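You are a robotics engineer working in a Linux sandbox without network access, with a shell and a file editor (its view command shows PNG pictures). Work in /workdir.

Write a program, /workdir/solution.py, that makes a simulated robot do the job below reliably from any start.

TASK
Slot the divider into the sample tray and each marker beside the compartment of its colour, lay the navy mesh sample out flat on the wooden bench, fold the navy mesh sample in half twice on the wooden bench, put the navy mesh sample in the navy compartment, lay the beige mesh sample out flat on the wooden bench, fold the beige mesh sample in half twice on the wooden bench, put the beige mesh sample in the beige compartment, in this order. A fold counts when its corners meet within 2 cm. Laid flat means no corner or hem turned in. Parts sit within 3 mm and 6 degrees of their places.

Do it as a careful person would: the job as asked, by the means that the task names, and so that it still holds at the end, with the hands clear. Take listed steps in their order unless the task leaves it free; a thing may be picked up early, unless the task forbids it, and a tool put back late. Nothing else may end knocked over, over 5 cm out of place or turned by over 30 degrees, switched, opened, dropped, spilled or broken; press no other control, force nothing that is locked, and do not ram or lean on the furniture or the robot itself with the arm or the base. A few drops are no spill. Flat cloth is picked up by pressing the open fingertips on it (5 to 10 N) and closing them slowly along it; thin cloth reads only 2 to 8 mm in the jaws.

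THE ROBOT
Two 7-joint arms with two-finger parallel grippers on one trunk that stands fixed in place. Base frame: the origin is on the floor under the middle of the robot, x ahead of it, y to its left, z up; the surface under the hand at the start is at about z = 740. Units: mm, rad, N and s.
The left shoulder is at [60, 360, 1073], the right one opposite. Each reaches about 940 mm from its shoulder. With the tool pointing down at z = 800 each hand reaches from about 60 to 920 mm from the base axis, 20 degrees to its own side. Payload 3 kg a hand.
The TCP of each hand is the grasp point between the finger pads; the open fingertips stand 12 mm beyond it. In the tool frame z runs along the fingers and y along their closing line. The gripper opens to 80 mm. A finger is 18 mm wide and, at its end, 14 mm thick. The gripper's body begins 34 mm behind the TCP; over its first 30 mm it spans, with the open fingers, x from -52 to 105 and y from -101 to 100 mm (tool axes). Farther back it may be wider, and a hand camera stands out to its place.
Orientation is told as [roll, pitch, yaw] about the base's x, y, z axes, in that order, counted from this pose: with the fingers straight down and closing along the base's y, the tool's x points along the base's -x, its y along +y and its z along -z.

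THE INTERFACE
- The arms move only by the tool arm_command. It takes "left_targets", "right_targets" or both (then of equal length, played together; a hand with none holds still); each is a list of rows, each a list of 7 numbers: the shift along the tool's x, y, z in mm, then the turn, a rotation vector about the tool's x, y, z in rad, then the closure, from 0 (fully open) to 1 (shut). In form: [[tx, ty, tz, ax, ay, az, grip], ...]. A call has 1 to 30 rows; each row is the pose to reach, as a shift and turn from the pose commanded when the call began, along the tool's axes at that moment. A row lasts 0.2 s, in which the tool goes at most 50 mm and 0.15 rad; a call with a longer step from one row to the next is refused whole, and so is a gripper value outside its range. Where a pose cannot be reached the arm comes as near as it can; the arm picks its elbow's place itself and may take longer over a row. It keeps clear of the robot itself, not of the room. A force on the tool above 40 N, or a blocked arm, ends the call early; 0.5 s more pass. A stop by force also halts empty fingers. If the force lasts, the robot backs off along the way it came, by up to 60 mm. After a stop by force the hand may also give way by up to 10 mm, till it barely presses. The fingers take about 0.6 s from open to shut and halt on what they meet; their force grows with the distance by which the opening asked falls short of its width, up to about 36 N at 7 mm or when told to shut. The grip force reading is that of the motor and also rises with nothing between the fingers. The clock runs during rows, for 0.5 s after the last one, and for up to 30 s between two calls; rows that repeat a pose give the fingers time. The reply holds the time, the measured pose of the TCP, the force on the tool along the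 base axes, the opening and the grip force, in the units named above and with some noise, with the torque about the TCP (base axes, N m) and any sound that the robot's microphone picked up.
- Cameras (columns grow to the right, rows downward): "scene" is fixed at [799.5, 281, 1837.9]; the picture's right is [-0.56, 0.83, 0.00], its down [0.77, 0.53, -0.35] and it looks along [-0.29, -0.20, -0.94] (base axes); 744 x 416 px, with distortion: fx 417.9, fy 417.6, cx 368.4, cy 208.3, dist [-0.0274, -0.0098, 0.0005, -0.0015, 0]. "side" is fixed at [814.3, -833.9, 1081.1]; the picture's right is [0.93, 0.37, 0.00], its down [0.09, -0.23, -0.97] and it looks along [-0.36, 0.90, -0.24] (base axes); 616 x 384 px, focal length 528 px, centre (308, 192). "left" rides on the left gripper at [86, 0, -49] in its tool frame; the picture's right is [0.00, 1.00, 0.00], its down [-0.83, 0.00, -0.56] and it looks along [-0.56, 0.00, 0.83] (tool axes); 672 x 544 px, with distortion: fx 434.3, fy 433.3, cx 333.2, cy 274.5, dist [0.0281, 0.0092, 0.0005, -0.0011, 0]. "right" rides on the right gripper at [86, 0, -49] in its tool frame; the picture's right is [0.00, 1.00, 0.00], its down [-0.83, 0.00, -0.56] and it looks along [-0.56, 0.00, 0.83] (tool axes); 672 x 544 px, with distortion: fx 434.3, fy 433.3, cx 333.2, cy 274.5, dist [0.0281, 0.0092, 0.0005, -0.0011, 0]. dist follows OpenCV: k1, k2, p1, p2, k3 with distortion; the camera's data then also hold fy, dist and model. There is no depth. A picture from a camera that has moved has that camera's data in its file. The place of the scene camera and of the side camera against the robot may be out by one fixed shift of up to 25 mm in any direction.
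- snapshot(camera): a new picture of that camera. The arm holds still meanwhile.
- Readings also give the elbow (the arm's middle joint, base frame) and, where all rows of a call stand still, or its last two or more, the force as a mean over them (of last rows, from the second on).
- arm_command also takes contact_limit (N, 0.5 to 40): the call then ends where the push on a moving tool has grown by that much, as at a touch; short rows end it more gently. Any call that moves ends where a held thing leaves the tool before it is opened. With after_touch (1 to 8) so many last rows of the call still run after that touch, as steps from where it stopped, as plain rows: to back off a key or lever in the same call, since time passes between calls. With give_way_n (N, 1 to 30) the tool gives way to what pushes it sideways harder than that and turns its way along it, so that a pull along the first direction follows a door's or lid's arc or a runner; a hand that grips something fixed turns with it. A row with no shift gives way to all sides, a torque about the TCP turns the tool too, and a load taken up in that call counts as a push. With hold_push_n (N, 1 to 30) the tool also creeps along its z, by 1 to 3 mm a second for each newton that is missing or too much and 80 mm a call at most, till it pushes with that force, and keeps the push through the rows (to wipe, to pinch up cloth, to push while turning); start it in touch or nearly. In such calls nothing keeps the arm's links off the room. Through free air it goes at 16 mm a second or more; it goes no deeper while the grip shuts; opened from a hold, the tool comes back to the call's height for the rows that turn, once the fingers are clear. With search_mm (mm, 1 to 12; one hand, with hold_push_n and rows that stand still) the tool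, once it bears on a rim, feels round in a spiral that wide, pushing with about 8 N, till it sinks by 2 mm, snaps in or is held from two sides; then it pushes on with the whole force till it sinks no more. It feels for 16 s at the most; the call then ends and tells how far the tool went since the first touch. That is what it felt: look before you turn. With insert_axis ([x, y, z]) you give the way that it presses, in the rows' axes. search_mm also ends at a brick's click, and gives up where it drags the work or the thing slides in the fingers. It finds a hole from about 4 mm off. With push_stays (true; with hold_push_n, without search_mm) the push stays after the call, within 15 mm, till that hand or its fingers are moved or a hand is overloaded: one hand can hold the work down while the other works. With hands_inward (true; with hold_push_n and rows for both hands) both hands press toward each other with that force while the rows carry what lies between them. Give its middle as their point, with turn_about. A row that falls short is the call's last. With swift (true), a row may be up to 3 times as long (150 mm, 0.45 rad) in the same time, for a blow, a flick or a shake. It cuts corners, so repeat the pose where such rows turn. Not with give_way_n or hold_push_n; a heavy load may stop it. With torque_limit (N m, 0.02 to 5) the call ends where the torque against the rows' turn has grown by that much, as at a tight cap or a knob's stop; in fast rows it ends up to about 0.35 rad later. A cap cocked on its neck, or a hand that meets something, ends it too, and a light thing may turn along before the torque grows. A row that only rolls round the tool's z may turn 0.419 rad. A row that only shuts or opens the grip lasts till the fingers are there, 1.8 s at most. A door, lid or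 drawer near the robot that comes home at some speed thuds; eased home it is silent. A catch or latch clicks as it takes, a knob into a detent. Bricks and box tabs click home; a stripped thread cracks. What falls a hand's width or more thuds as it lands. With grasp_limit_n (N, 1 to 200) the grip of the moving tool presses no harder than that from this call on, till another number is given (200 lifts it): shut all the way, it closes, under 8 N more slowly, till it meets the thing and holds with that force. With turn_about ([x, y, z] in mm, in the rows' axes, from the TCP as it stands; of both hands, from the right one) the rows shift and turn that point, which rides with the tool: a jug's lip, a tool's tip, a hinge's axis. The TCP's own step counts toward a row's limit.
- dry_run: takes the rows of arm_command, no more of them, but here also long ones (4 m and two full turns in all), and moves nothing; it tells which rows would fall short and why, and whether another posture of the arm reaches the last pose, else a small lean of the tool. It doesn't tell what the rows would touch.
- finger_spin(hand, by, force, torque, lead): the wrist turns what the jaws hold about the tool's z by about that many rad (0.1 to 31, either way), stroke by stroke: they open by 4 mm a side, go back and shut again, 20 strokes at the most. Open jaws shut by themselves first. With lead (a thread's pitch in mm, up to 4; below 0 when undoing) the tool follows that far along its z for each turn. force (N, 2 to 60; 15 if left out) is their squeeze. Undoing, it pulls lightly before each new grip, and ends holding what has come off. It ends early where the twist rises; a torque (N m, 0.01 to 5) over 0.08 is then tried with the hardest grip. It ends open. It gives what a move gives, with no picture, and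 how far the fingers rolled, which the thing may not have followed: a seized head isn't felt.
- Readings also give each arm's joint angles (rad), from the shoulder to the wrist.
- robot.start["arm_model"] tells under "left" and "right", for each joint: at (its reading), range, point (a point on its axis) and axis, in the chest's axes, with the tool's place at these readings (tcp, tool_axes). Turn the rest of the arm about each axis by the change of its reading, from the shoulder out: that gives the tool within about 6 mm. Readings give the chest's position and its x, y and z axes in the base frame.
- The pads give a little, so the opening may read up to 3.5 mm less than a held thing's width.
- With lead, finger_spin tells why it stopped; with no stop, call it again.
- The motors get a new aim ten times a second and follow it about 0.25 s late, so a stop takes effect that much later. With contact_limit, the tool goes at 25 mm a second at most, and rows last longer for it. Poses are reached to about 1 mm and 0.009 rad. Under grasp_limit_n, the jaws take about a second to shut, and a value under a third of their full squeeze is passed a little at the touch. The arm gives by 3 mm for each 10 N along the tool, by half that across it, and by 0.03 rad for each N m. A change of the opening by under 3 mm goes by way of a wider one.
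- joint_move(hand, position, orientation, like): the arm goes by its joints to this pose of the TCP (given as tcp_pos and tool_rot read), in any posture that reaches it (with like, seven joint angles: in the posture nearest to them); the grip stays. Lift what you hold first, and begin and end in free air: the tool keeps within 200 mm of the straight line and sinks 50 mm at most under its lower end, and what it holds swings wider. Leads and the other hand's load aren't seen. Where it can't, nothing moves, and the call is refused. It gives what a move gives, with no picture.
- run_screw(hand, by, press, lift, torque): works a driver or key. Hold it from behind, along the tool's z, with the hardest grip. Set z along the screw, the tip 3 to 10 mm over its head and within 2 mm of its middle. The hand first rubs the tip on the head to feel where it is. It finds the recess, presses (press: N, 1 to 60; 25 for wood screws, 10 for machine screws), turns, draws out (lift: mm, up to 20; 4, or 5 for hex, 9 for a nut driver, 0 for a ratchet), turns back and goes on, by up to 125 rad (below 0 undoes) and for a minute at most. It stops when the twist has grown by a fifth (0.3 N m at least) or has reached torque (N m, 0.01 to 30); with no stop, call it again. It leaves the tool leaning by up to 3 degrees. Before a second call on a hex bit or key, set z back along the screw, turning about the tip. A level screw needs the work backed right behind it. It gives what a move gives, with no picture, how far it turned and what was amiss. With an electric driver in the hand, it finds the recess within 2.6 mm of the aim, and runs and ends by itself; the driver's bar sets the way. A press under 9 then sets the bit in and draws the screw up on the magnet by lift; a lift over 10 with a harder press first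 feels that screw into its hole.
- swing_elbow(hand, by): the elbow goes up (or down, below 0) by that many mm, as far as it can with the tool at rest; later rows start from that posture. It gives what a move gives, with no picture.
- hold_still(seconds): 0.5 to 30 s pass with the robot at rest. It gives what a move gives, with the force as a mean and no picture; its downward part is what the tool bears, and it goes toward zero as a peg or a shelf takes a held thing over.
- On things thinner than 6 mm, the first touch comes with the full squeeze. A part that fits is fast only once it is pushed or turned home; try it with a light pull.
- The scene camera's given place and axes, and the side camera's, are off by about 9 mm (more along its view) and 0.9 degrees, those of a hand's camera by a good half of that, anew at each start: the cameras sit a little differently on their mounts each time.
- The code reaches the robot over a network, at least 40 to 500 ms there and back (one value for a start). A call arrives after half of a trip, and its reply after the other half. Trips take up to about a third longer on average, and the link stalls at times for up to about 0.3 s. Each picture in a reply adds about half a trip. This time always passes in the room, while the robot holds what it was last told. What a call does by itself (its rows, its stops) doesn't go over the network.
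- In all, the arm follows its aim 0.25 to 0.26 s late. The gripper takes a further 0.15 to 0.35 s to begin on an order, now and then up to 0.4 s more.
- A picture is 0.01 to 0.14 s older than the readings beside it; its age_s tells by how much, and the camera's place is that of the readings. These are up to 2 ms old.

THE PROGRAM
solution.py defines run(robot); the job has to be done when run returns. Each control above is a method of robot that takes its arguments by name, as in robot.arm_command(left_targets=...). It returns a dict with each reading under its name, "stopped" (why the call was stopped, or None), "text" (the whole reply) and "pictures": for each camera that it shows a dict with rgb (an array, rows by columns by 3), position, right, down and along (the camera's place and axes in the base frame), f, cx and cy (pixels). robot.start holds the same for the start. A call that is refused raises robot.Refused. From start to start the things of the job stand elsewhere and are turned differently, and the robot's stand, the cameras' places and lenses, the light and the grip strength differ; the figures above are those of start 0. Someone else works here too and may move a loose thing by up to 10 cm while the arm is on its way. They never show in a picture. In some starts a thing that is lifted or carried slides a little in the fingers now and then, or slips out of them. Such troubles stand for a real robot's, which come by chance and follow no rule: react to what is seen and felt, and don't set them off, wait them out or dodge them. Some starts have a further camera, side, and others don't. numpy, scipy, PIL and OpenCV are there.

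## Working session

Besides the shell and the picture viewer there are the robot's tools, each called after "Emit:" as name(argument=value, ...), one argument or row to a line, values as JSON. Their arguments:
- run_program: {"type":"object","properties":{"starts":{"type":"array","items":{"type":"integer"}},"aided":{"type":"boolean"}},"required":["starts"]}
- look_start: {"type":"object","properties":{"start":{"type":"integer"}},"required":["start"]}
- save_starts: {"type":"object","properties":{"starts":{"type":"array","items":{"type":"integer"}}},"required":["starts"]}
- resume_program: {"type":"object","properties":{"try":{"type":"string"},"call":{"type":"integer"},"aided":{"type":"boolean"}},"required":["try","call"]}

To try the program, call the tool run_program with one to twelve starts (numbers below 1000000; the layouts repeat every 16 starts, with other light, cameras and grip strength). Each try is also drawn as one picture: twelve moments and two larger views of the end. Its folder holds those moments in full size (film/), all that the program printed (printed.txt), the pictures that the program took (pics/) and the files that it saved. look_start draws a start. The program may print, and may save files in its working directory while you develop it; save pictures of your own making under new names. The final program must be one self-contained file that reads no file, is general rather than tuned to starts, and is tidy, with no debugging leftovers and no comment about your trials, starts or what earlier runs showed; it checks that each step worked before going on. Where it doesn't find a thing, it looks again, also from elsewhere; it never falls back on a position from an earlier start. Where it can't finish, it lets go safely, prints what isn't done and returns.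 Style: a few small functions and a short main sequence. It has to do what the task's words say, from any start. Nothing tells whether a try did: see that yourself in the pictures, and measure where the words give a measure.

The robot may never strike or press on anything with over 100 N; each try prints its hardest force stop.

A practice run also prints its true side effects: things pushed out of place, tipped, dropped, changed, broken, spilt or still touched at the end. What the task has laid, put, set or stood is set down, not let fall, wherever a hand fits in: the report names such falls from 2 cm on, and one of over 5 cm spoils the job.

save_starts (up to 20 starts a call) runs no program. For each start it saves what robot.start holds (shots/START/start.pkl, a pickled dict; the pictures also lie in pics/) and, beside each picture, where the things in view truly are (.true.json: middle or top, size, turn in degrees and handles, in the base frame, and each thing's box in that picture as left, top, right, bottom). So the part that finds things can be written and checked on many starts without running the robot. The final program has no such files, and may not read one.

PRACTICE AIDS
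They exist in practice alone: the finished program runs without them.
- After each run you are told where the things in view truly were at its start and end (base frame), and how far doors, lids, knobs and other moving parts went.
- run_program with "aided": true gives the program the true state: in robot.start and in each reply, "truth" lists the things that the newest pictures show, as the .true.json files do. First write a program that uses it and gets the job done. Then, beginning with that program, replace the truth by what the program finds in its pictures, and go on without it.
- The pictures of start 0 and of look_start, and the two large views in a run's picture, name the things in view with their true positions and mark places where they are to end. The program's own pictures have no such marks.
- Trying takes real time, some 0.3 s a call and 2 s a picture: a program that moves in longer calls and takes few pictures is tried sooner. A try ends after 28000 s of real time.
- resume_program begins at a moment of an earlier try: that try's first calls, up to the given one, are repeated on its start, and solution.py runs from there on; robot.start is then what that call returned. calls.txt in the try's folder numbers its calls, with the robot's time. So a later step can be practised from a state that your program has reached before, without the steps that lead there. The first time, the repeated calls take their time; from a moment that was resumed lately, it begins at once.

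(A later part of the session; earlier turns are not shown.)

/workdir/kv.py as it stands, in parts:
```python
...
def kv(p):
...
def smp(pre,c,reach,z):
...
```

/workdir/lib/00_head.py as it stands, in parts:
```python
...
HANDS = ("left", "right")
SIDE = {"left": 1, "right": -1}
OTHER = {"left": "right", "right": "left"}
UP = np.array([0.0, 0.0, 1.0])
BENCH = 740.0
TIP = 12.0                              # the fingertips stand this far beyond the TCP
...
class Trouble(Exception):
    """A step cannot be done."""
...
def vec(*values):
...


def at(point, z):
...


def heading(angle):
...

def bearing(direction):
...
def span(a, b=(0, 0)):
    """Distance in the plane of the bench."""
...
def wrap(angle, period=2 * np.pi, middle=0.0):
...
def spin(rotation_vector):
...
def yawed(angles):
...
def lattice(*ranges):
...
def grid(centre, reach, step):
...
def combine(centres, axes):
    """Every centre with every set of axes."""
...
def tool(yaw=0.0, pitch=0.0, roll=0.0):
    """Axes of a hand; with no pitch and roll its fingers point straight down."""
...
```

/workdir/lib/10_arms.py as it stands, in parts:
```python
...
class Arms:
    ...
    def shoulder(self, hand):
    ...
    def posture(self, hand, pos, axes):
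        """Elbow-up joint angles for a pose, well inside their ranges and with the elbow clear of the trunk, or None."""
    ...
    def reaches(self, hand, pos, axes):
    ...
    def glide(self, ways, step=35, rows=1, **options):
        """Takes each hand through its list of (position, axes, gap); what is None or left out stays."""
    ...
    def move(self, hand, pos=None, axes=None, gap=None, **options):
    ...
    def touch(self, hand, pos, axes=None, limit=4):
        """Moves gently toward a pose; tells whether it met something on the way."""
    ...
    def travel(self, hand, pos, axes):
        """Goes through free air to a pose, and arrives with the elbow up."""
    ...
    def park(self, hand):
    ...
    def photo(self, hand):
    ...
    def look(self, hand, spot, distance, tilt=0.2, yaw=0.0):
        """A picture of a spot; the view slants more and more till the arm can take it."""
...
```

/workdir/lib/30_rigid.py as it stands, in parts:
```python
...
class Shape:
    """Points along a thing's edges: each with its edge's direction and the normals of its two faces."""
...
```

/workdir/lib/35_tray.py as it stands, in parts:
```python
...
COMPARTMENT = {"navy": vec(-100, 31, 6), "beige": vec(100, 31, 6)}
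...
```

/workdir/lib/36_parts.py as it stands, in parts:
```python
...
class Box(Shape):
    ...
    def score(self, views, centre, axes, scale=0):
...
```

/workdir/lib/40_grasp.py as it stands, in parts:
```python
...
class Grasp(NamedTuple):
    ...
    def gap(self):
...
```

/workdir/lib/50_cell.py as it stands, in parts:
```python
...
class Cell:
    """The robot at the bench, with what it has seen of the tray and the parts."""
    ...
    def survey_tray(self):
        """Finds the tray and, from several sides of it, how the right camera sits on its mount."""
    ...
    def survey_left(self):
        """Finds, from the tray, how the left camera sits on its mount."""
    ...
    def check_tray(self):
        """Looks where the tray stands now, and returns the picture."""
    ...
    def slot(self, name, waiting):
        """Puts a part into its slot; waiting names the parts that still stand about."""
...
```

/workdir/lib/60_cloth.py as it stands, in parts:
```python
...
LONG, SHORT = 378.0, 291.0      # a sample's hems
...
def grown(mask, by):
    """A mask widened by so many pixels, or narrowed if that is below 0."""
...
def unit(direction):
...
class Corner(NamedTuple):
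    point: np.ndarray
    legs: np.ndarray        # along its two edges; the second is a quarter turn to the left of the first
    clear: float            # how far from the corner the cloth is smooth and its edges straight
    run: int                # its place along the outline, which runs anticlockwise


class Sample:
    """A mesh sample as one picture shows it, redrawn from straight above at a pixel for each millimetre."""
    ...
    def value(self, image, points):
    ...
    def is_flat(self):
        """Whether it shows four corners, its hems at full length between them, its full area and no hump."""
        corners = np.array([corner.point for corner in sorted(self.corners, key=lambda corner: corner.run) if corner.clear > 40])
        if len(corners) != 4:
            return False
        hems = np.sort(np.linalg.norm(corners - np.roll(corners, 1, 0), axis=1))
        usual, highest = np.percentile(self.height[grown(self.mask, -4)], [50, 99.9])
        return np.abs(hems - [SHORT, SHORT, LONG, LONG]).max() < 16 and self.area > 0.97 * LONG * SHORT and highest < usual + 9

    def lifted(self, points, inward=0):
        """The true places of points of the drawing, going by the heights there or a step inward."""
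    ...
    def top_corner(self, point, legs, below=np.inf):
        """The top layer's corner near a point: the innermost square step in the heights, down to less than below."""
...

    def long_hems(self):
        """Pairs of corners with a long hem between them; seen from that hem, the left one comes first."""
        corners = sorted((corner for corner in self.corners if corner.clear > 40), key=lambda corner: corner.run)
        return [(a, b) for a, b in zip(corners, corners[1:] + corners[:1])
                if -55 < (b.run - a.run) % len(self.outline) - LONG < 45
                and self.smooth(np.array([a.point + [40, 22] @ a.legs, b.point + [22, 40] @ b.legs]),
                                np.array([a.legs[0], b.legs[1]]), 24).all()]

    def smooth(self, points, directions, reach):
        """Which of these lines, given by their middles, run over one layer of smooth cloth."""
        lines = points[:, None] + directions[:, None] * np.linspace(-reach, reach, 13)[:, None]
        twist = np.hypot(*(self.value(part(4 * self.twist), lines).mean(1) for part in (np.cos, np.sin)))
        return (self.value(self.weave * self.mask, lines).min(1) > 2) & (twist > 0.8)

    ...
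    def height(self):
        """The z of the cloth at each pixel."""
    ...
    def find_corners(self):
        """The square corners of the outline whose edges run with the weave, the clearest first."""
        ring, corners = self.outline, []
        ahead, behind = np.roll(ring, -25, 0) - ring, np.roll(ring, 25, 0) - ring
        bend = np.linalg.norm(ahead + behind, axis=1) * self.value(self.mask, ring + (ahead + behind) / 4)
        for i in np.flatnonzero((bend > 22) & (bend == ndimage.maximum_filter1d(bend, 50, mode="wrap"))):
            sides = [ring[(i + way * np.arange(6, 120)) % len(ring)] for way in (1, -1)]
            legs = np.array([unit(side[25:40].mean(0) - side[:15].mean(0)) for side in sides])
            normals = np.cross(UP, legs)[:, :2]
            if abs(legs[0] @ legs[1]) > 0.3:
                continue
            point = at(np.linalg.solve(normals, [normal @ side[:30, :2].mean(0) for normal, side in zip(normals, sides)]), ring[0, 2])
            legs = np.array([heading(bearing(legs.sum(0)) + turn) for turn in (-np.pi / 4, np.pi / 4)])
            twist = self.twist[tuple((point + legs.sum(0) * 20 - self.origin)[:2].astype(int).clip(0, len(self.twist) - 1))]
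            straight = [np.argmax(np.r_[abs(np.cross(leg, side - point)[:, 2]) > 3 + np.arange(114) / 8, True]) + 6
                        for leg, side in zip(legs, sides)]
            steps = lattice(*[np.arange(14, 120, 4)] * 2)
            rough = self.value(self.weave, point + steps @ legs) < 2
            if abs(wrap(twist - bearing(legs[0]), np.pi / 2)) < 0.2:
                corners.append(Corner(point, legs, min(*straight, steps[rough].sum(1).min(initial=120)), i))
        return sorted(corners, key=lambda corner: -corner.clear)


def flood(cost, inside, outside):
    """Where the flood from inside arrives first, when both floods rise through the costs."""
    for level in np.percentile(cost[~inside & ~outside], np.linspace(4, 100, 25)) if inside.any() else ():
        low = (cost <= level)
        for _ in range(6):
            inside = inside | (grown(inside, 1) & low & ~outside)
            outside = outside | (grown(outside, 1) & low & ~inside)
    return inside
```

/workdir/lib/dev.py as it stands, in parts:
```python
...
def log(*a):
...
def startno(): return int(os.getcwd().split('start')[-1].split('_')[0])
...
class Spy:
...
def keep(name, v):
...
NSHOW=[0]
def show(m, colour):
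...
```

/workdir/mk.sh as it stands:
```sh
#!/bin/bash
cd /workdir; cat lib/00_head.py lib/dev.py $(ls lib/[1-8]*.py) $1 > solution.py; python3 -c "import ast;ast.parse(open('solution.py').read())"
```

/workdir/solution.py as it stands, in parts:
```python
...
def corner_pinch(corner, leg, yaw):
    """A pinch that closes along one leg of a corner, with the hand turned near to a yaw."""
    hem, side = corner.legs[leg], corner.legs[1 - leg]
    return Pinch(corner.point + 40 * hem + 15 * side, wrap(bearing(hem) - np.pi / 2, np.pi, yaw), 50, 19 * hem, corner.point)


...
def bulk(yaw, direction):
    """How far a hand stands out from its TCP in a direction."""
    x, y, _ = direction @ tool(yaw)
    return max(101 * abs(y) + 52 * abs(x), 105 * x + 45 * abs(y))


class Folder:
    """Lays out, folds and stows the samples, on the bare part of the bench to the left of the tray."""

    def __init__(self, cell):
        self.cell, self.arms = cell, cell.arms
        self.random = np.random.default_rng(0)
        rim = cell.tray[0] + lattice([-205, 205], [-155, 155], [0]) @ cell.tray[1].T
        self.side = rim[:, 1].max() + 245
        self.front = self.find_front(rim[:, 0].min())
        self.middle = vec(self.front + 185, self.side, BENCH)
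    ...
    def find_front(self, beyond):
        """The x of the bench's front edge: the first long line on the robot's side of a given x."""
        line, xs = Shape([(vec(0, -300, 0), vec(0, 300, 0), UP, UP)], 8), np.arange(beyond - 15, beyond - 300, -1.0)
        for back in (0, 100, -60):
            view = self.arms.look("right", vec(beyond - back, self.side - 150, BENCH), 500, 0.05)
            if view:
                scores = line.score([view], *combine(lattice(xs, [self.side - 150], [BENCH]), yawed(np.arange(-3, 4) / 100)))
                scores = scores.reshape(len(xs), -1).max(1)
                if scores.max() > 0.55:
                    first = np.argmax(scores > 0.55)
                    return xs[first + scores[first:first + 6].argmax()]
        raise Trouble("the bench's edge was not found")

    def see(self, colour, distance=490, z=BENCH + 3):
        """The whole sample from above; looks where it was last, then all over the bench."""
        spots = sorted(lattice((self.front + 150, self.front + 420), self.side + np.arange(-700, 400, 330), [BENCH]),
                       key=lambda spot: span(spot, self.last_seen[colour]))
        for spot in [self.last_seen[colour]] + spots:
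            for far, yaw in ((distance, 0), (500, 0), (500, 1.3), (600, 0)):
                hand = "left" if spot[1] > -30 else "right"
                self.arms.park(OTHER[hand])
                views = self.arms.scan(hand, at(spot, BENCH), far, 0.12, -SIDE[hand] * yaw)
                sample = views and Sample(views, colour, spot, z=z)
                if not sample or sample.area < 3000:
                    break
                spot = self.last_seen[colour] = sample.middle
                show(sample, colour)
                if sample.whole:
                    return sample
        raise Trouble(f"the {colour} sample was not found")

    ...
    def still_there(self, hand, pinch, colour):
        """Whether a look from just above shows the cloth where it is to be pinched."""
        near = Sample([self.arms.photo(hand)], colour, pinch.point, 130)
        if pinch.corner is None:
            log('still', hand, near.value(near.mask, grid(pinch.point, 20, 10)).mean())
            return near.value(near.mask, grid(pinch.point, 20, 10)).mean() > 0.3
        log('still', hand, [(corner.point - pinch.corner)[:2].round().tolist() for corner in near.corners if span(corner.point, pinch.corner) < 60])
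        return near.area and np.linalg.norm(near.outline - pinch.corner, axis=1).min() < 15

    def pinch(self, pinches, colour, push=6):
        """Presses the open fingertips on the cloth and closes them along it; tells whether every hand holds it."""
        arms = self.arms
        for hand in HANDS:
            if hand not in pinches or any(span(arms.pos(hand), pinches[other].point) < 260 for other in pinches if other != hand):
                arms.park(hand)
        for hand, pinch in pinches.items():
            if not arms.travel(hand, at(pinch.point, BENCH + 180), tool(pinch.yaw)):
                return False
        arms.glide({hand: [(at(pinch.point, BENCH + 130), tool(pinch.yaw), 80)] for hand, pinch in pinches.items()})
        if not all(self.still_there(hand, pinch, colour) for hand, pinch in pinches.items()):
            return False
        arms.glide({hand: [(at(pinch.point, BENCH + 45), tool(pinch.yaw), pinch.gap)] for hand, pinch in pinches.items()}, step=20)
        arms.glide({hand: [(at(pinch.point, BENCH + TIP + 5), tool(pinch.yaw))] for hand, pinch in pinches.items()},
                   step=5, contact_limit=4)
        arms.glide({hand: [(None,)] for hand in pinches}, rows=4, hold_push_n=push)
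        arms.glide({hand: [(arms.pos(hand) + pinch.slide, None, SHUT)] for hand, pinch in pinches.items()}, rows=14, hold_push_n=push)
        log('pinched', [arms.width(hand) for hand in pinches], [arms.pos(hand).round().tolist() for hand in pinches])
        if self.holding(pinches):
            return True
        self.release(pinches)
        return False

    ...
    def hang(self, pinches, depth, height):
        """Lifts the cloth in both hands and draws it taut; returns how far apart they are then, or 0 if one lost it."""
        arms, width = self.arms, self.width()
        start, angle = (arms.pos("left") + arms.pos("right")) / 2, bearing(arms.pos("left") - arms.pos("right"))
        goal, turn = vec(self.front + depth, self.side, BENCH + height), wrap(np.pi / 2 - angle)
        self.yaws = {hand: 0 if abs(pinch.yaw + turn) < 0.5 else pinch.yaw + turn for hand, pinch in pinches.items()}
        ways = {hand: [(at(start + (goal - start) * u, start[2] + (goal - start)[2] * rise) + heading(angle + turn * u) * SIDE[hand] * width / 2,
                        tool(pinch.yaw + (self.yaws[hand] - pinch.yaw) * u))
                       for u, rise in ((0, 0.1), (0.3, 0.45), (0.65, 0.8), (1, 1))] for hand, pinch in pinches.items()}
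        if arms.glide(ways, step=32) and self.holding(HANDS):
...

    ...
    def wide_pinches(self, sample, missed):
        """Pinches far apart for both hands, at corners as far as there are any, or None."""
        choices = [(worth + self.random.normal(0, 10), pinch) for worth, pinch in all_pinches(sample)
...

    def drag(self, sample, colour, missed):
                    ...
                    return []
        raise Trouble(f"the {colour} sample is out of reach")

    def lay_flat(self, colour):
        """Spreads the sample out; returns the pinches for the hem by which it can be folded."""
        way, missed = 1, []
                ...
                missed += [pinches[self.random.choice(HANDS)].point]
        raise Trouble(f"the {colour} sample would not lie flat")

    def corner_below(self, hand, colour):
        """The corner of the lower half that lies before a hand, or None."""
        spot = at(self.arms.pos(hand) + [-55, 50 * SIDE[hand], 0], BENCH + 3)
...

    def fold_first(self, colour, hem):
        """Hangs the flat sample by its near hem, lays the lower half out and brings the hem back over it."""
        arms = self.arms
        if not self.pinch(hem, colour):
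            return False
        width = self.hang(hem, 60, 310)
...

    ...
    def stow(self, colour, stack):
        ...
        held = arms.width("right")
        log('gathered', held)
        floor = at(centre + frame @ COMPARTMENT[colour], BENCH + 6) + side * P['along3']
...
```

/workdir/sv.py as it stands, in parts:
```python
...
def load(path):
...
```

View /workdir/v/a.png

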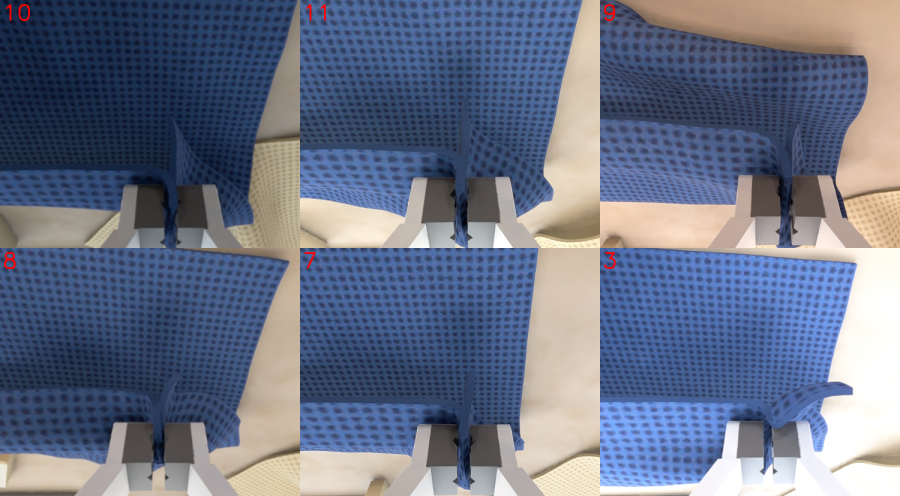

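```bash
cd /workdir && cp lib/70_fold.py exp/old70.txt && python3 - <<'E'
s=open('lib/60_cloth.py').read()
s=s.replace('''    run: int                # its place along the outline, which runs anticlockwise
''','''    run: int                # its place along the outline, which runs anticlockwise
    smooth: np.ndarray      # for each leg, whether a pinch along it would find smooth cloth
''')
old=s[s.index("    def long_hems("):s.index("    def smooth(")]
s=s.replace(old,'''    def long_hems(self):
        """Pairs of corners with a long hem between them; seen from that hem, the left one comes first."""
        return [(a, b) for a, b in zip(self.corners, self.corners[1:] + self.corners[:1])
                if -55 < (b.run - a.run) % len(self.outline) - LONG < 45 and a.smooth[0] and b.smooth[1]]

''')
s=s.replace('''        corners = np.array([corner.point for corner in sorted(self.corners, key=lambda corner: corner.run) if corner.clear > 40])
        if len(corners) != 4:''','''        corners = np.array([corner.point for corner in self.corners])
        if len(corners) != 4:''')
s=s.replace('''whose edges run with the weave, the clearest first."""''','''whose edges run with the weave."""''')
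old=s[s.index("            if abs(wrap(twist - bearing(legs[0])"):s.index("def flood(")]
s=s.replace(old,'''            clear = min(*straight, steps[rough].sum(1).min(initial=120))
            if abs(wrap(twist - bearing(legs[0]), np.pi / 2)) < 0.2 and clear > 40:
                smooth = self.smooth(point + [[40, 22], [22, 40]] @ legs, legs, 24)
                corners.append(Corner(self.lifted(point, 10 * legs.sum(0)) if self.views[1:] else point, legs, clear, i, smooth))
        return corners


''')
open('lib/60_cloth.py','w').write(s)
E
cat > lib/70_fold.py <<'E'
# ---------------------------------------------------------------- pinching cloth

P = dict(press=4, inward=18, sweep2=True, end2=12, bias2=8, yaw2=0, stow='corner', depth3=48, gap3=64, lean3=0.45, nudge=4)
SHUT = 1.2


class Pinch(NamedTuple):
    point: np.ndarray       # where the open fingers come down
    yaw: float
    gap: float
    slide: np.ndarray       # the hand moves by this while it shuts, so that the inner finger stays put
    corner: np.ndarray = None


def corner_pinch(corner, leg, yaw):
    """A pinch that closes along one leg of a corner, with the hand turned near to a yaw."""
    hem, side = corner.legs[leg], corner.legs[1 - leg]
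    return Pinch(corner.point + 40 * hem + 15 * side, wrap(bearing(hem) - np.pi / 2, np.pi, yaw), 50, 19 * hem, corner.point)


def all_pinches(sample, missed):
    """Pinches at the corners and at smooth places near the outline, each with its worth; none near a missed one."""
    pinches = [(100 + corner.clear, corner_pinch(corner, leg, 0)) for corner in sample.corners for leg in np.flatnonzero(corner.smooth)]
    spots = grid(sample.middle, 280, 14)
    depth = sample.value(ndimage.distance_transform_edt(sample.mask), spots)
    spots = spots[(depth > 22) & (depth < 60)]
    for yaw in np.arange(-3, 3) * np.pi / 6:
        smooth = spots[sample.smooth(spots, np.tile(heading(yaw + np.pi / 2), (len(spots), 1)), 38)]
        pinches += [(np.clip(4 * (BENCH + 20 - spot[2]), 0, 60), Pinch(spot, yaw, 56, np.zeros(3)))
                    for spot in (sample.lifted(smooth) if len(smooth) else ())]
    return [(worth, pinch) for worth, pinch in pinches if all(span(pinch.point, spot) > 35 for spot in missed)]


def bulk(yaw, direction):
    """How far a hand stands out from its TCP in a direction."""
    x, y, _ = direction @ tool(yaw)
    return max(101 * abs(y) + 52 * abs(x), 105 * x + 45 * abs(y))


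def scoop(tip, inward, lean, gap):
    """The pose and gap of a hand that closes along inward and leans back, given its inner finger's tip."""
    axes = spin(np.cross(inward, UP) * lean) @ tool(bearing(inward) + np.pi / 2)
    return tip - axes[:, 2] * TIP + axes[:, 1] * gap / 2, axes, gap


class Folder:
    """Lays out, folds and stows the samples, on the bare part of the bench to the left of the tray."""

    def __init__(self, cell):
        self.cell, self.arms = cell, cell.arms
        self.random = np.random.default_rng(0)
        rim = cell.tray[0] + lattice([-205, 205], [-155, 155], [0]) @ cell.tray[1].T
        self.side = rim[:, 1].max() + 245
        self.front = self.find_front(rim[:, 0].min())
        self.middle = vec(self.front + 207, self.side, BENCH)
        self.arms.parking["left"][:2] = self.front + 120, self.side + 440
        self.last_seen = {"navy": self.middle + [-30, 280, 0], "beige": self.middle + [260, 320, 0]}
        # An arm cannot fold tighter than 345 mm from its shoulder; nearer than that, the hands lean outward.
        aside = np.clip(self.arms.shoulder("left")[1] - abs(self.side) - 150, 0, 345)
        short = np.sqrt(345 ** 2 - aside ** 2) + self.arms.shoulder("left")[0] - self.front - 72
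        self.lean = np.clip(short / 207, 0, 0.35)
        self.grips = {}
        log('zone', self.front, self.side, self.lean)

    def find_front(self, beyond):
        """The x of the bench's front edge: the first long line on the robot's side of a given x."""
        line, xs = Shape([(vec(0, -300, 0), vec(0, 300, 0), UP, UP)], 8), np.arange(beyond - 15, beyond - 300, -1.0)
        for back in (0, 100, -60):
            view = self.arms.look("right", vec(beyond - back, self.side - 150, BENCH), 500, 0.05)
            if view:
                scores = line.score([view], *combine(lattice(xs, [self.side - 150], [BENCH]), yawed(np.arange(-3, 4) / 100)))
                scores = scores.reshape(len(xs), -1).max(1)
                if scores.max() > 0.55:
                    first = np.argmax(scores > 0.55)
                    return xs[first + scores[first:first + 6].argmax()]
        raise Trouble("the bench's edge was not found")

    def scan(self, colour, spot, distance, reach, yaw=0.0):
        """What pictures from above a spot show of a sample, or None."""
        hand = "left" if spot[1] > self.side - 60 else "right"
        self.arms.park(OTHER[hand])
        views = self.arms.scan(hand, spot, distance, 0.12, -SIDE[hand] * yaw)
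        sample = views and Sample(views, colour, spot, reach, spot[2])
        if sample and sample.area > 2000:
            show(sample, colour)
            return sample
        return None

    def see(self, colour, distance=490, height=3):
        """The whole sample from above; looks where it was last, then all over the bench."""
        spots = sorted(lattice((self.front + 150, self.front + 420), self.side + np.arange(-700, 400, 330), [BENCH]),
                       key=lambda spot: span(spot, self.last_seen[colour]))
        for spot in [self.last_seen[colour]] + spots:
            for far, yaw in ((distance, 0), (500, 0), (500, 1.3), (600, 0)):
                sample = self.scan(colour, at(spot, BENCH + height), far, 330, yaw)
                if not sample:
                    break
                spot = self.last_seen[colour] = sample.middle
                if sample.whole:
                    return sample
        raise Trouble(f"the {colour} sample was not found")

    def grip(self, yaw):
        return tool(yaw, self.lean * np.cos(yaw))

    def can_pinch(self, pinches):
        return all(pinch.point[0] - abs(np.sin(pinch.yaw)) * pinch.gap / 2 > self.front + 12
                   and self.arms.reaches(hand, at(pinch.point, z), self.grip(pinch.yaw))
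                   for hand, pinch in pinches.items() for z in (BENCH + TIP, BENCH + 130))

    def holding(self):
        return [hand for hand in HANDS if SHUT + 1 < self.arms.width(hand) < 22]

    def still_there(self, hand, pinch, colour):
        """Whether a look from just above shows the cloth where it is to be pinched."""
        near = Sample([self.arms.photo(hand)], colour, pinch.point, 130, pinch.point[2])
        if pinch.corner is None:
            return near.value(near.mask, grid(pinch.point, 20, 10)).mean() > 0.3
        log('still', hand, near.area and np.linalg.norm(near.outline - pinch.corner, axis=1).min())
        return near.area and np.linalg.norm(near.outline - pinch.corner, axis=1).min() < 15

    def pinch(self, pinches, colour):
        """Presses the open fingertips on the cloth and closes them along it; tells whether every hand holds it."""
        arms, between = self.arms, np.mean([pinch.point for pinch in pinches.values()], 0)
        for hand in HANDS:
            if hand not in pinches or any(span(arms.pos(hand), pinches[other].point) < 300 for other in pinches if other != hand):
                arms.park(hand)
        axes = {hand: self.grip(pinch.yaw) for hand, pinch in pinches.items()}
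        for hand, pinch in pinches.items():
            if not any(arms.travel(hand, at(pinch.point + (pinch.point - between) * spread + [30, 0, 0], BENCH + 220), axes[hand])
                       for spread in (0.35, 0)):
                return False

        def over(height):
            return {hand: at(pinch.point, BENCH + height) - axes[hand][:, 2] * TIP for hand, pinch in pinches.items()}

        arms.glide({hand: [(pos, axes[hand], 80)] for hand, pos in over(120).items()})
        if not all(self.still_there(hand, pinch, colour) for hand, pinch in pinches.items()):
            return False
        arms.glide({hand: [(pos, axes[hand], pinches[hand].gap)] for hand, pos in over(33).items()}, step=20)
        arms.glide({hand: [(pos, axes[hand])] for hand, pos in over(5 + 9 * self.lean).items()}, step=5, contact_limit=4)
        arms.glide({hand: [(None,)] for hand in pinches}, rows=4, hold_push_n=6)
        arms.glide({hand: [(arms.pos(hand) + pinch.slide, None, SHUT)] for hand, pinch in pinches.items()}, rows=14, hold_push_n=6)
        log('pinched', [arms.width(hand) for hand in pinches], [arms.pos(hand).round().tolist() for hand in pinches])
        if set(self.holding()) == set(pinches):
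            return True
        self.release(pinches)
        return False

    def release(self, hands, gap=50):
        """Opens the fingers and lifts the hands off."""
        arms = self.arms
        arms.glide({hand: [(None, None, gap)] for hand in hands})
        arms.glide({hand: [(arms.pos(hand) + UP * 30,), (arms.pos(hand) + UP * 170, None, 80)] for hand in hands}, step=25)

    def set_down(self):
        """Lays the sample on the bench from wherever the hands hold it, and lets go."""
        arms = self.arms
        for goal in (self.middle + [150, 0, 0], self.middle, None, None):
            hands = self.holding()
            for hand in set(HANDS) - set(hands):
                arms.move(hand, gap=80)
                arms.park(hand)
            if not hands:
                return
            between = np.mean([arms.pos(hand) for hand in hands], 0)
            shift = at(between if goal is None else goal, BENCH + 32) - between
            if arms.glide({hand: [(arms.pos(hand) + shift * [0.8, 0.8, 0.5],), (arms.pos(hand) + shift,)] for hand in hands}, step=25) \
                    and all(arms.pos(hand)[2] < BENCH + 45 for hand in hands):
                break
        self.release(hands)

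    # ------------------------------------------------------------ both hands together

    def width(self):
        return span(self.arms.pos("left"), self.arms.pos("right"))

    def sweep(self, way, width, step=32, **options):
        """Takes both hands, side by side, through places given from the middle of the bare place, outward and up."""
        self.arms.glide({hand: [(self.middle + [x, SIDE[hand] * width / 2, z], self.grips[hand]) for x, z in way] for hand in HANDS},
                        step=step, **options)
        return len(self.holding()) == 2 and all(abs(self.arms.pos(hand)[2] - BENCH - way[-1][1]) < 12 for hand in HANDS)

    def hang(self, pinches, place):
        """Lifts the cloth in both hands and draws it taut; returns how far apart they are then, or 0 if one lost it."""
        arms, width = self.arms, self.width()
        start, angle = (arms.pos("left") + arms.pos("right")) / 2, bearing(arms.pos("left") - arms.pos("right"))
        shift, turn, ways = self.middle + [place[0], 0, place[1]] - start, wrap(np.pi / 2 - angle), {}
        for hand, pinch in pinches.items():
            yaw = 0 if abs(pinch.yaw + turn) < 0.5 else pinch.yaw + turn
            ways[hand] = [(start + shift * [u, u, rise] + heading(angle + turn * u) * SIDE[hand] * width / 2,
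                           spin([0, self.lean * u, 0]) @ tool(pinch.yaw + (yaw - pinch.yaw) * u, self.lean * np.cos(pinch.yaw) * (1 - u)))
                          for u, rise in ((0, 0.1), (0.3, 0.45), (0.65, 0.8), (1, 1))]
            self.grips[hand] = ways[hand][-1][1]
        held = arms.glide(ways, step=32) and len(self.holding()) == 2 and self.sweep([place], 470, step=4, contact_limit=2.5)
        log('taut', held, width, self.width())
        return self.width() - 6 if held else 0

    def land(self, middle, along, forward, width):
        """Sets a long hem down: inward, so that the corners trail outward, then by the pinch in reverse."""
        arms, axes = self.arms, self.grip(bearing(along) - np.pi / 2)

        def pose(hand, half, height, short=0):
            return at(middle + along * SIDE[hand] * half - forward * short, BENCH + height) - axes[:, 2] * TIP, axes

        half = width / 2 - P['inward']
        arms.glide({hand: [pose(hand, width / 2 + 2, 40, 14), pose(hand, half, 16, 2), pose(hand, half, 11)] for hand in HANDS}, step=10)
        arms.glide({hand: [(None,)] for hand in HANDS}, rows=4, hold_push_n=P['press'])
        arms.glide({hand: [(at(pose(hand, LONG / 2 - 38, 0)[0], arms.pos(hand)[2]), None, 50)] for hand in HANDS}, rows=12, hold_push_n=P['press'])
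        self.release(HANDS)

    # ------------------------------------------------------------ laying flat

    def hem_pinches(self, sample, ways, missed=()):
        """Pinches for the ends of a long hem, and the first of these ways (1 is outward) that it can be laid by it."""
        for way in ways:
            for a, b in sample.long_hems():
                (left, left_leg), (right, right_leg) = [(a, 0), (b, 1)][::-way]
                yaw = wrap(bearing(left.point - right.point) - np.pi / 2)
                pinches = {"left": corner_pinch(left, left_leg, yaw), "right": corner_pinch(right, right_leg, yaw)}
                fresh = all(sum(span(pinch.point, spot) < 20 for spot in missed) < 2 for pinch in pinches.values())
                if abs(yaw) < 1.6 and fresh and self.can_pinch(pinches):
                    return pinches, way
        return None, 0

    def wide_pinches(self, sample, missed, whim):
        """Pinches far apart for both hands, at corners as far as there are any, or None."""
        choices = all_pinches(sample, missed)
        if not choices:
            return None
        points = np.array([pinch.point for _, pinch in choices])
        worths = [worth for worth, _ in choices] + whim * np.sin(points @ heading(self.random.uniform(0, 7)) / 40 + self.random.uniform(0, 7))
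        scores = (np.linalg.norm(points - points[:, None], axis=2) + worths + worths[:, None]) * (points[:, None, 1] > points[:, 1])
        far = {hand: [] for hand in HANDS}
        for index in np.argsort(-scores, None)[:6000]:
            pair = dict(zip(HANDS, (choices[k][1] for k in divmod(index, len(choices)))))
            across = unit(pair["left"].point - pair["right"].point)
            pair = {hand: pinch._replace(yaw=wrap(pinch.yaw, np.pi, bearing(across) - np.pi / 2 - 0.6 * SIDE[hand]))
                    for hand, pinch in pair.items()}
            room = span(*(pinch.point + pinch.slide for pinch in pair.values()))
            if (room > 12 + sum(bulk(pinch.yaw, -SIDE[hand] * across) for hand, pinch in pair.items())
                    and all(span(pinch.point, spot) > 12 for hand, pinch in pair.items() for spot in far[hand])):
                failing = [hand for hand in HANDS if not self.can_pinch({hand: pair[hand]})]
                if not failing:
                    return pair
                far[failing[0]].append(pair[failing[0]].point)
        return None

    def drag(self, sample, colour, missed):
        """Draws the sample by one hand onto the bare place; one that is there or folded is first lifted till it hangs."""
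        arms, way = self.arms, self.middle - sample.middle
        low = span(way) > 330 and sample.area > 42000
        way = unit(way) if span(way) > 150 else heading(self.random.choice([-1, 1]) * np.pi / 2)
        goal = at(self.middle + way * [100, 170, 0], BENCH + 28)
        for _, pinch in sorted(all_pinches(sample, missed), key=lambda choice: -choice[1].point @ way * low - choice[0])[:60]:
            for hand in sorted(HANDS, key=lambda hand: span(arms.shoulder(hand), pinch.point)):
                if self.can_pinch({hand: pinch}) and arms.reaches(hand, goal, self.grip(pinch.yaw)):
                    log('drag', hand, low, pinch.point, goal)
                    if not self.pinch({hand: pinch}, colour):
                        return [pinch.point]
                    start = arms.pos(hand)
                    middle = [start + UP * 20, at((start + goal) / 2, BENCH + 70)] if low else \
                        [start + UP * 300, at(self.middle - way * [60, 190, 0], BENCH + 420)]
                    if arms.glide({hand: [(pos,) for pos in (*middle, goal)]}, step=30) and arms.pos(hand)[2] < BENCH + 45:
                        self.release([hand])
                    self.set_down()
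                    self.last_seen[colour] = self.middle
                    return []
        raise Trouble(f"the {colour} sample is out of reach")

    def lay_flat(self, colour):
        """Spreads the sample out; returns the pinches for the hem by which it can be folded."""
        way, missed, spreads = 1, [], 0
        for _ in range(14):
            sample = self.see(colour)
            near, _ = self.hem_pinches(sample, [-1], missed)
            if near and sample.is_flat() and span(sample.middle, self.middle) < 120:
                return near
            hem, way = self.hem_pinches(sample, [-way, way] if way else [-1, 1], missed)
            pinches = hem or (span(sample.middle, self.middle) < 330 and spreads % 4 < 3 and self.wide_pinches(sample, missed, 25 * (spreads % 4)))
            log('lay', 'hem' if hem else 'wide' if pinches else 'drag', way)
            if not pinches:
                missed, spreads = missed + self.drag(sample, colour, missed), 0
            elif self.pinch(pinches, colour):
                width = self.hang(pinches, (-175 * way, 350) if hem else (-140, 390))
                if hem and abs(width - (LONG - 115)) < 22:
                    if self.sweep([(way * x, z) for x, z in ((-175, 320), (-145, 280), (10, 130), (110, 60))], width):
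                        self.land(self.middle + [135 * way, 0, 0], vec(0, 1, 0), vec(way, 0, 0), width)
                elif width and self.sweep([(-170, 380), (-175, 320), (-100, 240), (40, 110), (155, 32)], width - 4):
                    self.release(HANDS)
                self.set_down()
                self.last_seen[colour], missed, spreads = self.middle, [], spreads + (not hem)
            else:
                missed += [pinches[hand].point for hand in (HANDS if hem else [self.random.choice(HANDS)])]
        raise Trouble(f"the {colour} sample would not lie flat")

    # ------------------------------------------------------------ folding

    def corner_below(self, hand, colour):
        """The corner of the lower half that lies before a hand, or None."""
        spot = at(self.arms.pos(hand) + [-55, 50 * SIDE[hand], 0], BENCH + 3)
        near = Sample([self.arms.photo(hand)], colour, spot, 130)
        corners = [corner for corner in near.corners if span(corner.point, spot) < 55 and corner.legs.sum(0) @ [1, -SIDE[hand], 0] > 1.9]
        log('below', hand, [(corner.point - spot)[:2].round().tolist() for corner in corners])
        return min(corners, key=lambda corner: corner.point[0]).point if corners else None

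    def fold_first(self, colour, hem):
        """Hangs the flat sample by its near hem, lays the lower half out and brings the hem back over it.

        Returns the lower half's corners, the left one first, or None.
        """
        if not self.pinch(hem, colour):
            return None
        width = self.hang(hem, (-130, 310))
        self.last_seen[colour] = self.middle + [50, 0, 0]
        if width and self.sweep([(-100, 305), (-50, 260), (75, 155), (60, 125), (25, 85)], width, step=28):
            below = [self.corner_below(hand, colour) for hand in HANDS]
            if all(corner is not None for corner in below) and abs(span(*below) - LONG) < 15:
                along = unit(below[0] - below[1])
                across = np.cross(along, UP)
                self.land(np.mean(below, 0) + across * 15, along, -across, width)
                log('fold1', width, span(*below), *below)
                return below
            if self.sweep([(175, 320), (145, 280), (-10, 130), (-110, 60)], width):
                self.land(self.middle - [135, 0, 0], vec(0, 1, 0), vec(-1, 0, 0), width)
        self.set_down()
        return None

    def offset(self, colour, lower, legs, layers):
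        """Looks at a corner of a fold: returns the top layer's corner, the way to the lowest one's, and the highest hump."""
        near = self.scan(colour, at(lower + legs.sum(0) * 20, BENCH + 3.6 * layers), 230, 110)
        if not near:
            return None
        level = np.percentile(near.height[grown(near.mask, -25)], 20) if grown(near.mask, -25).any() else 0
        top = near.top_corner(lower, legs, level - 1.5 if layers == 2 else np.inf)
        if top is None:
            log('offset none')
            return None
        rim = (near.lifted(near.outline, 5 * legs.sum(0)) - top) @ legs.T
        beyond = -vec(*(np.median(rim[(abs(rim[:, 1 - k] - 20) < 10) & (rim[:, k] < 25), k]) for k in (0, 1)))
        expected = (top - lower) @ legs.T
        inset = np.where(beyond > 3.5, beyond, np.minimum(beyond, expected))
        hump = near.value(near.height, top + lattice(*[np.arange(4, 50, 4)] * 2) @ legs).max() - level
        log('offset', layers, 's%02d' % NSHOW[0], 'beyond', beyond.round(), 'exp', expected.round(), 'hump', round(hump), 'z', round(top[2] - BENCH), round(level - BENCH))
        return (top, -inset @ legs, hump) if np.isfinite(inset).all() else None

    def nudge(self, point, shift):
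        """Slides the top layer at a point along under a fingertip."""
        arms, hand = self.arms, "left" if point[1] > self.side - 60 else "right"
        axes = self.grip(0)
        pos = at(point, BENCH) - axes[:, 2] * TIP
        if arms.travel(hand, pos + UP * 130, axes):
            arms.move(hand, pos + UP * 36, axes, 2, step=20)
            arms.touch(hand, pos + UP * 5, axes, limit=2)
            arms.move(hand, rows=3, hold_push_n=P['nudge'])
            arms.shift(hand, shift, step=3, hold_push_n=P['nudge'])
            arms.shift(hand, UP * 25, step=8)
            arms.move(hand, arms.pos(hand) + UP * 110, gap=80)
        log('nudged', shift[:2].round())

    def square_up(self, colour, lower, legs, layers):
        """Nudges the top corner of a fold onto the lowest; returns where that lies and how far apart they stay."""
        for tries_left in (2, 1, 0):
            found = self.offset(colour, lower, legs, layers)
            if layers == 4: oblique(self, colour, lower)
            if not found:
                return lower, np.inf
            top, shift, hump = found
            lower = top + shift
            if span(shift) < 7 or span(shift) > 40 or not tries_left:
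                return lower, span(shift) + 100 * (hump > 12)
            self.nudge(top + 17 * legs.sum(0), shift)

    def gather(self, tip, inward, gap, leans):
        """One finger holds folded cloth down while the other sweeps its edge in; returns the tip's place, or None."""
        arms = self.arms
        arms.park("left")
        if not arms.travel("right", *scoop(tip + UP * 140, inward, leans[0], gap)[:2]):
            return None
        arms.move("right", *scoop(tip + UP * 35, inward, leans[0], gap), step=20)
        arms.touch("right", *scoop(tip - UP * 3, inward, leans[0], gap)[:2], limit=3)
        arms.move("right", rows=4, hold_push_n=5)
        tip = tip + UP * (arms.pos("right") - scoop(tip, inward, leans[0], gap)[0])[2]
        arms.glide({"right": [scoop(tip, inward, lean, opening) for lean, opening in np.linspace((leans[0], gap), (leans[1], 16), 4)[1:]]},
                   rows=5, hold_push_n=5)
        arms.move("right", gap=SHUT)
        arms.photo("right")
        log('gathered', arms.width("right"), tip[2] - BENCH)
        if self.holding():
            return tip
        self.release(["right"])
        return None

    def fold_second(self, colour, left, right):
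        """Lays the right half of the strip, whose open corners are given, over its left half."""
        arms, along = self.arms, unit(left - right)
        across = np.cross(along, UP)
        if P['sweep2']:
            start = self.gather(at(right + across * 68 + along * 42, BENCH + 8), along, 58, (0.1, 0.3))
            end = left + across * (68 + P['bias2']) - along * (42 + P['end2'])
        else:
            start = self.pinch({"right": Pinch(at(right + across * 72 + along * 44, BENCH + 7), bearing(across), 64, along * 28)}, colour) or None
            start = start and arms.pos("right") - UP * TIP
            end = left + across * (72 + P['bias2']) - along * (58 + P['end2'])
        if start is None:
            return False
        way = ((.03, 35), (.12, 85), (.28, 125), (.48, 135), (.66, 100), (.82, 55), (.92, 36), (1, 30))
        arms.glide({"right": [scoop(at(start + (end - start) * u, start[2] + z), yawed(P['yaw2'] * u) @ along, 0.3 * P['sweep2'] * max(0, 1 - 4 * u), 6)[:2]
                              for u, z in way]}, step=25)
        log('fold2', arms.width("right"))
        if arms.pos("right")[2] > BENCH + 70:
            self.set_down()
            return False
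        self.release(["right"], 72)
        self.last_seen[colour] = left + across * 75 - along * 95
        return True

    def stow(self, colour, corner, legs):
        """Gathers the folded sample's open corner in the jaws and lays it into its compartment."""
        arms = self.arms
        self.cell.check_tray()
        centre, frame = self.cell.tray
        size, home = vec(150, 188), np.array([frame[:, 0], -frame[:, 1]])
        edge, inward = (vec(0, 0), size / span(size)) if P['stow'] == 'corner' else (vec(P['stow'], 0), vec(0, 1))
        hold = edge + inward * P['depth3']
        tip = self.gather(at(corner + hold @ legs, BENCH + 15), inward @ legs, P['gap3'], (0.2, P['lean3']))
        if tip is None:
            return None
        corner = at(centre + frame @ COMPARTMENT[colour], BENCH + 6) - size / 2 @ home
        hang, end = (size - hold) @ inward, corner + (hold - 4 * inward) @ home
        way = [scoop(tip + inward @ legs * s + UP * z, inward @ legs, lean, 11) for s, z, lean in ((5, 30, P['lean3']), (40, 110, 0), (60, hang + 70, 0))]
        way += [scoop(end + inward @ home * (hang - 5) + UP * (hang + z), inward @ home, 0, 11) for z in (70, 15)]
        arms.glide({"right": [pose[:2] for pose in way]}, step=28)
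        arms.glide({"right": [scoop(end + inward @ home * s * hang + UP * (26 + z * hang), inward @ home, 0, 11)[:2]
                              for s, z in ((.7, .65), (.35, .32), (.08, .08), (0, 0))]}, step=18)
        log('stow', arms.width('right'))
        arms.photo("right")
        self.release(["right"], 40)
        self.last_seen[colour] = corner + size / 2 @ home
        return corner, home
E
cat >> lib/dev.py <<'E'
NOB=[0]
def oblique(f, colour, c):
    hand='left' if c[1]>f.side-60 else 'right'
    v=f.arms.look(hand, at(c,752)+[10,-10,0], 190, 0.8, -0.8); NOB[0]+=1
    if v: keep('ob%02d'%NOB[0], v); log('oblique', NOB[0])
E
python3 - <<'E'
exec(open('/workdir/kv.py').read())
p,a,g=scoop(vec(0,0,0),vec(0,1,0),0.2,60); print(p.round(1),a.round(2)); print(tool(0).round(1)); p,a,g=scoop(vec(0,0,0),vec(0,-1,0),0.2,60); print(p.round(1),a.round(2))
E
grep -h "^tray" runs/031_start1/log.txt | head -3
```

```text
[ -0.  -31.8   5.8] [[ 1.   -0.    0.  ]
 [-0.   -0.98  0.2 ]
 [-0.   -0.2  -0.98]]
[[-1.  0. -0.]
 [-0.  1. -0.]
 [-0.  0. -1.]]
[ 0.  31.8  5.8] [[-1.    0.    0.  ]
 [ 0.    0.98 -0.2 ]
 [ 0.   -0.2  -0.98]]
tray_in 0.88
tray [603.46, -450.75, 740.0] 0.067 [0.88, 0.88, 0.85, 0.88]
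tray_near 0.91 [0.19, -0.08, 0.0]
```

```bash
cd /workdir && python3 - <<'E'
s=open('lib/70_fold.py').read()
def R(a,b,n=1):
    global s
    assert s.count(a)>=1,a
    s=s.replace(a,b)
R('''tool(bearing(inward) + np.pi / 2)
    return tip - axes[:, 2] * TIP + axes[:, 1] * gap / 2, axes, gap''','''tool(wrap(bearing(inward) - np.pi / 2, np.pi))
    return tip - axes[:, 2] * TIP - axes[:, 1] * np.sign(axes[:, 1] @ inward) * gap / 2, axes, gap''')
R("if SHUT + 1 < self.arms.width(hand) < 22]","if self.arms.gap[hand] < SHUT + 0.1 and SHUT + 1 < self.arms.width(hand) < 22]")
R('''            hands = self.holding()
            for hand in set(HANDS) - set(hands):
                arms.move(hand, gap=80)
                arms.park(hand)
''','''            hands = self.holding()
            for hand in HANDS:
                if hand not in hands and arms.gap[hand] < 40:
                    arms.move(hand, gap=80)
                    arms.park(hand)
''')
R("def sweep(self, way, width, step=32, **options):","def sweep(self, way, width, aside=0, step=32, **options):")
R("[x, SIDE[hand] * width / 2, z], self.grips","[x, aside + SIDE[hand] * width / 2, z], self.grips")
R("def hang(self, pinches, place):","def hang(self, pinches, place, aside=0):")
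R("[place[0], 0, place[1]]","[place[0], aside, place[1]]")
R("self.sweep([place], 470, step=4","self.sweep([place], 470, aside, step=4")
R("self.hang(hem, (-130, 310))","self.hang(hem, (-130, 310), 50)")
R("self.middle + [50, 0, 0]","self.middle + [50, 50, 0]")
R("(25, 85)], width, step=28)","(25, 85)], width, 50, step=28)")
old=s[s.index("    def gather("):s.index("    def stow(")]
new=old.replace('def gather(self, tip,','def gather(self, hand, tip,').replace('arms.park("left")','arms.park(OTHER[hand])')
a,b=new.split("    def fold_second(")
a=a.replace('"right"','hand'); b=b.replace('"right"','"left"')
b=b.replace("Lays the right half of the strip, whose open corners are given, over its left half.","Lays the left half of the strip, whose open corners are given, over its right half.")
b=b.replace("unit(left - right)","unit(right - left)").replace("np.cross(along, UP)","np.cross(UP, along)")
b=b.replace("self.gather(at(right +",'self.gather("left", at(left +').replace("end = left +","end = right +").replace("Pinch(at(right +","Pinch(at(left +").replace("= left + across * 75","= right + across * 75")
s=s.replace(old,a+"    def fold_second("+b)
R("np.array([frame[:, 0], -frame[:, 1]])","frame.T[:2] * np.sign(frame[0, 0])")
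R("self.gather(at(corner + hold","self.gather(\"right\", at(corner + hold")
open('lib/70_fold.py','w').write(s)
E
cat > exp/f1.py <<'E'
def run(robot):
    global LIMIT; LIMIT = 3300
    robot = Spy(robot); c = Cell(robot); n = startno() % 16
    try:
        c.survey_tray(); c.survey_left(); c.slot('divider',['navy','beige']); c.slot('navy',['beige']); c.slot('beige',[]); log('rigid done', time.time()-robot.t0)
        f = Folder(c)
        for k, colour in enumerate(('navy','beige')):
            P.update(sweep2=(n + k) % 3 > 0, stow=('corner', 75, 'corner', 50)[(n + 2 * (n // 4) + k) % 4]); log('P', P['sweep2'], P['stow'])
            for _ in range(3):
                below = f.fold_first(colour, f.lay_flat(colour))
                if below is None: log('FAIL1'); continue
                along = unit(below[0] - below[1]); across = np.cross(along, UP)
                (left, e1), (right, e2) = [f.square_up(colour, p, np.array([across, -sg * along]), 2) for p, sg in zip(below, (1, -1))]
                log('STRIP', e1, e2, time.time()-robot.t0)
                if max(e1, e2) > 20: continue
                if not f.fold_second(colour, left, right): log('FAIL2'); continue
                f.see(colour, 300, 14)
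                legs = np.array([across, along]); corner, e = f.square_up(colour, right, legs, 4); log('STACK', e, time.time()-robot.t0)
                if e > 140: continue
                got = f.stow(colour, corner, legs)
                if got is None: log('FAIL3'); continue
                f.see(colour, 300, 20); f.offset(colour, *got, 5.7); oblique(f, colour, got[0]); log('STOWED', time.time()-robot.t0)
                break
    except Trouble as e: log('TROUBLE', e)
E
./mk.sh exp/f1.py && python3 - <<'E'
exec(open('/workdir/kv.py').read())
# offline smoke test with a fake robot that reaches every pose
import types
m=smp('runs/031_start4/s02','navy',330,743); print([(c.point.round(),c.smooth) for c in m.corners], m.is_flat(), len(m.long_hems()))
class Rb:
    Refused=ValueError
    def __init__(s,n):
        s.start=pickle.load(open(f'shots/{n}/start.pkl','rb')); s.st={k:v for k,v in s.start.items() if k!='pictures'}; s.bad=[]
    def set(s,h,p,a):
        s.st=dict(s.st); s.st[h+'_tcp_pos']=list(p); s.st[h+'_tool_rot']=list(Rotation.from_matrix(a*[-1,1,-1]).as_euler('xyz')); s.st['stopped']=None
        if A.posture(h,np.array(p),a) is None: s.bad.append((h,np.round(p).tolist()))
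    def arm_command(s,**k):
        for h in HANDS:
            if h+'_targets' in k:
                p,a=A.pos(h),A.axes(h); rows=k[h+'_targets']
                if k.get('contact_limit')==2.5: rows=[[0,SIDE[h]*8,0,0,0,0,rows[0][6]]]
                for r in rows[::-3][::-1]: s.set(h,p+a@r[:3],a@spin(r[3:6]))
                s.st[h+'_grip_width']=max(5,80*(1-r[6]))
        return s.st
    def joint_move(s,hand,position,orientation,like): s.set(hand,position,tool(*orientation[::-1])); return s.st
    def hold_still(s,**k): return s.st
for n,front,side in ((6,263,-150),(3,263,-100),(2,263,50),(0,313,100),(12,363,50),(7,313,0)):
    r=Rb(n); c=Cell(r); A=c.arms; c.tray=(vec(front+290,side-400,740),np.eye(3)); c.check_tray=lambda:0; A.photo=lambda h:0
    Folder.find_front=lambda s,b:front; Folder.still_there=lambda *a:True; f=Folder(c)
    Folder.corner_below=lambda s,h,col:vec(front+180,side+50+189*SIDE[h],743)
    C=lambda x,y,l:Corner(f.middle+[x,y,3],np.array([heading(l),heading(l+np.pi/2)]),120,0,[1,1])
    cs=[C(-145,-189,0),C(145,-189,np.pi/2),C(145,189,np.pi),C(-145,189,-np.pi/2)]
    S=types.SimpleNamespace(long_hems=lambda:[(cs[1],cs[2]),(cs[3],cs[0])])
    for way in (1,-1):
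        hem,w=f.hem_pinches(S,[way]); ok=f.pinch(hem,0); wd=f.hang(hem,(-175*way,350)); ok2=f.sweep([(way * x, z) for x, z in ((-175, 320), (-145, 280), (10, 130), (110, 60))], wd); f.land(f.middle + [135 * way, 0, 0], vec(0, 1, 0), vec(way, 0, 0), wd); f.set_down()
    f.sweep([(-170, 380), (-175, 320), (-100, 240), (40, 110), (155, 32)],420); f.release(HANDS)
    b=f.fold_first('navy',hem); f.nudge(b[0],vec(5,5,0)); f.nudge(b[1],vec(5,5,0)); o=f.fold_second('navy',*b); g=[f.stow(col,b[1],np.eye(3)[:2]) is not None for col in ('navy','beige')]
    print(n,round(f.lean,2),ok,ok2,round(wd),o,g,r.bad)
E
```

```text
[(array([445., -24., 747.]), array([ True,  True]))] False 0
6 0.31 True True 270 True [True, True] []
3 0.25 True True 270 True [True, True] []
2 0.15 True True 270 True [True, True] []
0 0.01 True True 270 True [True, True] []
12 0.0 True True 270 True [True, True] []
7 0.0 True True 270 True [True, True] []
```

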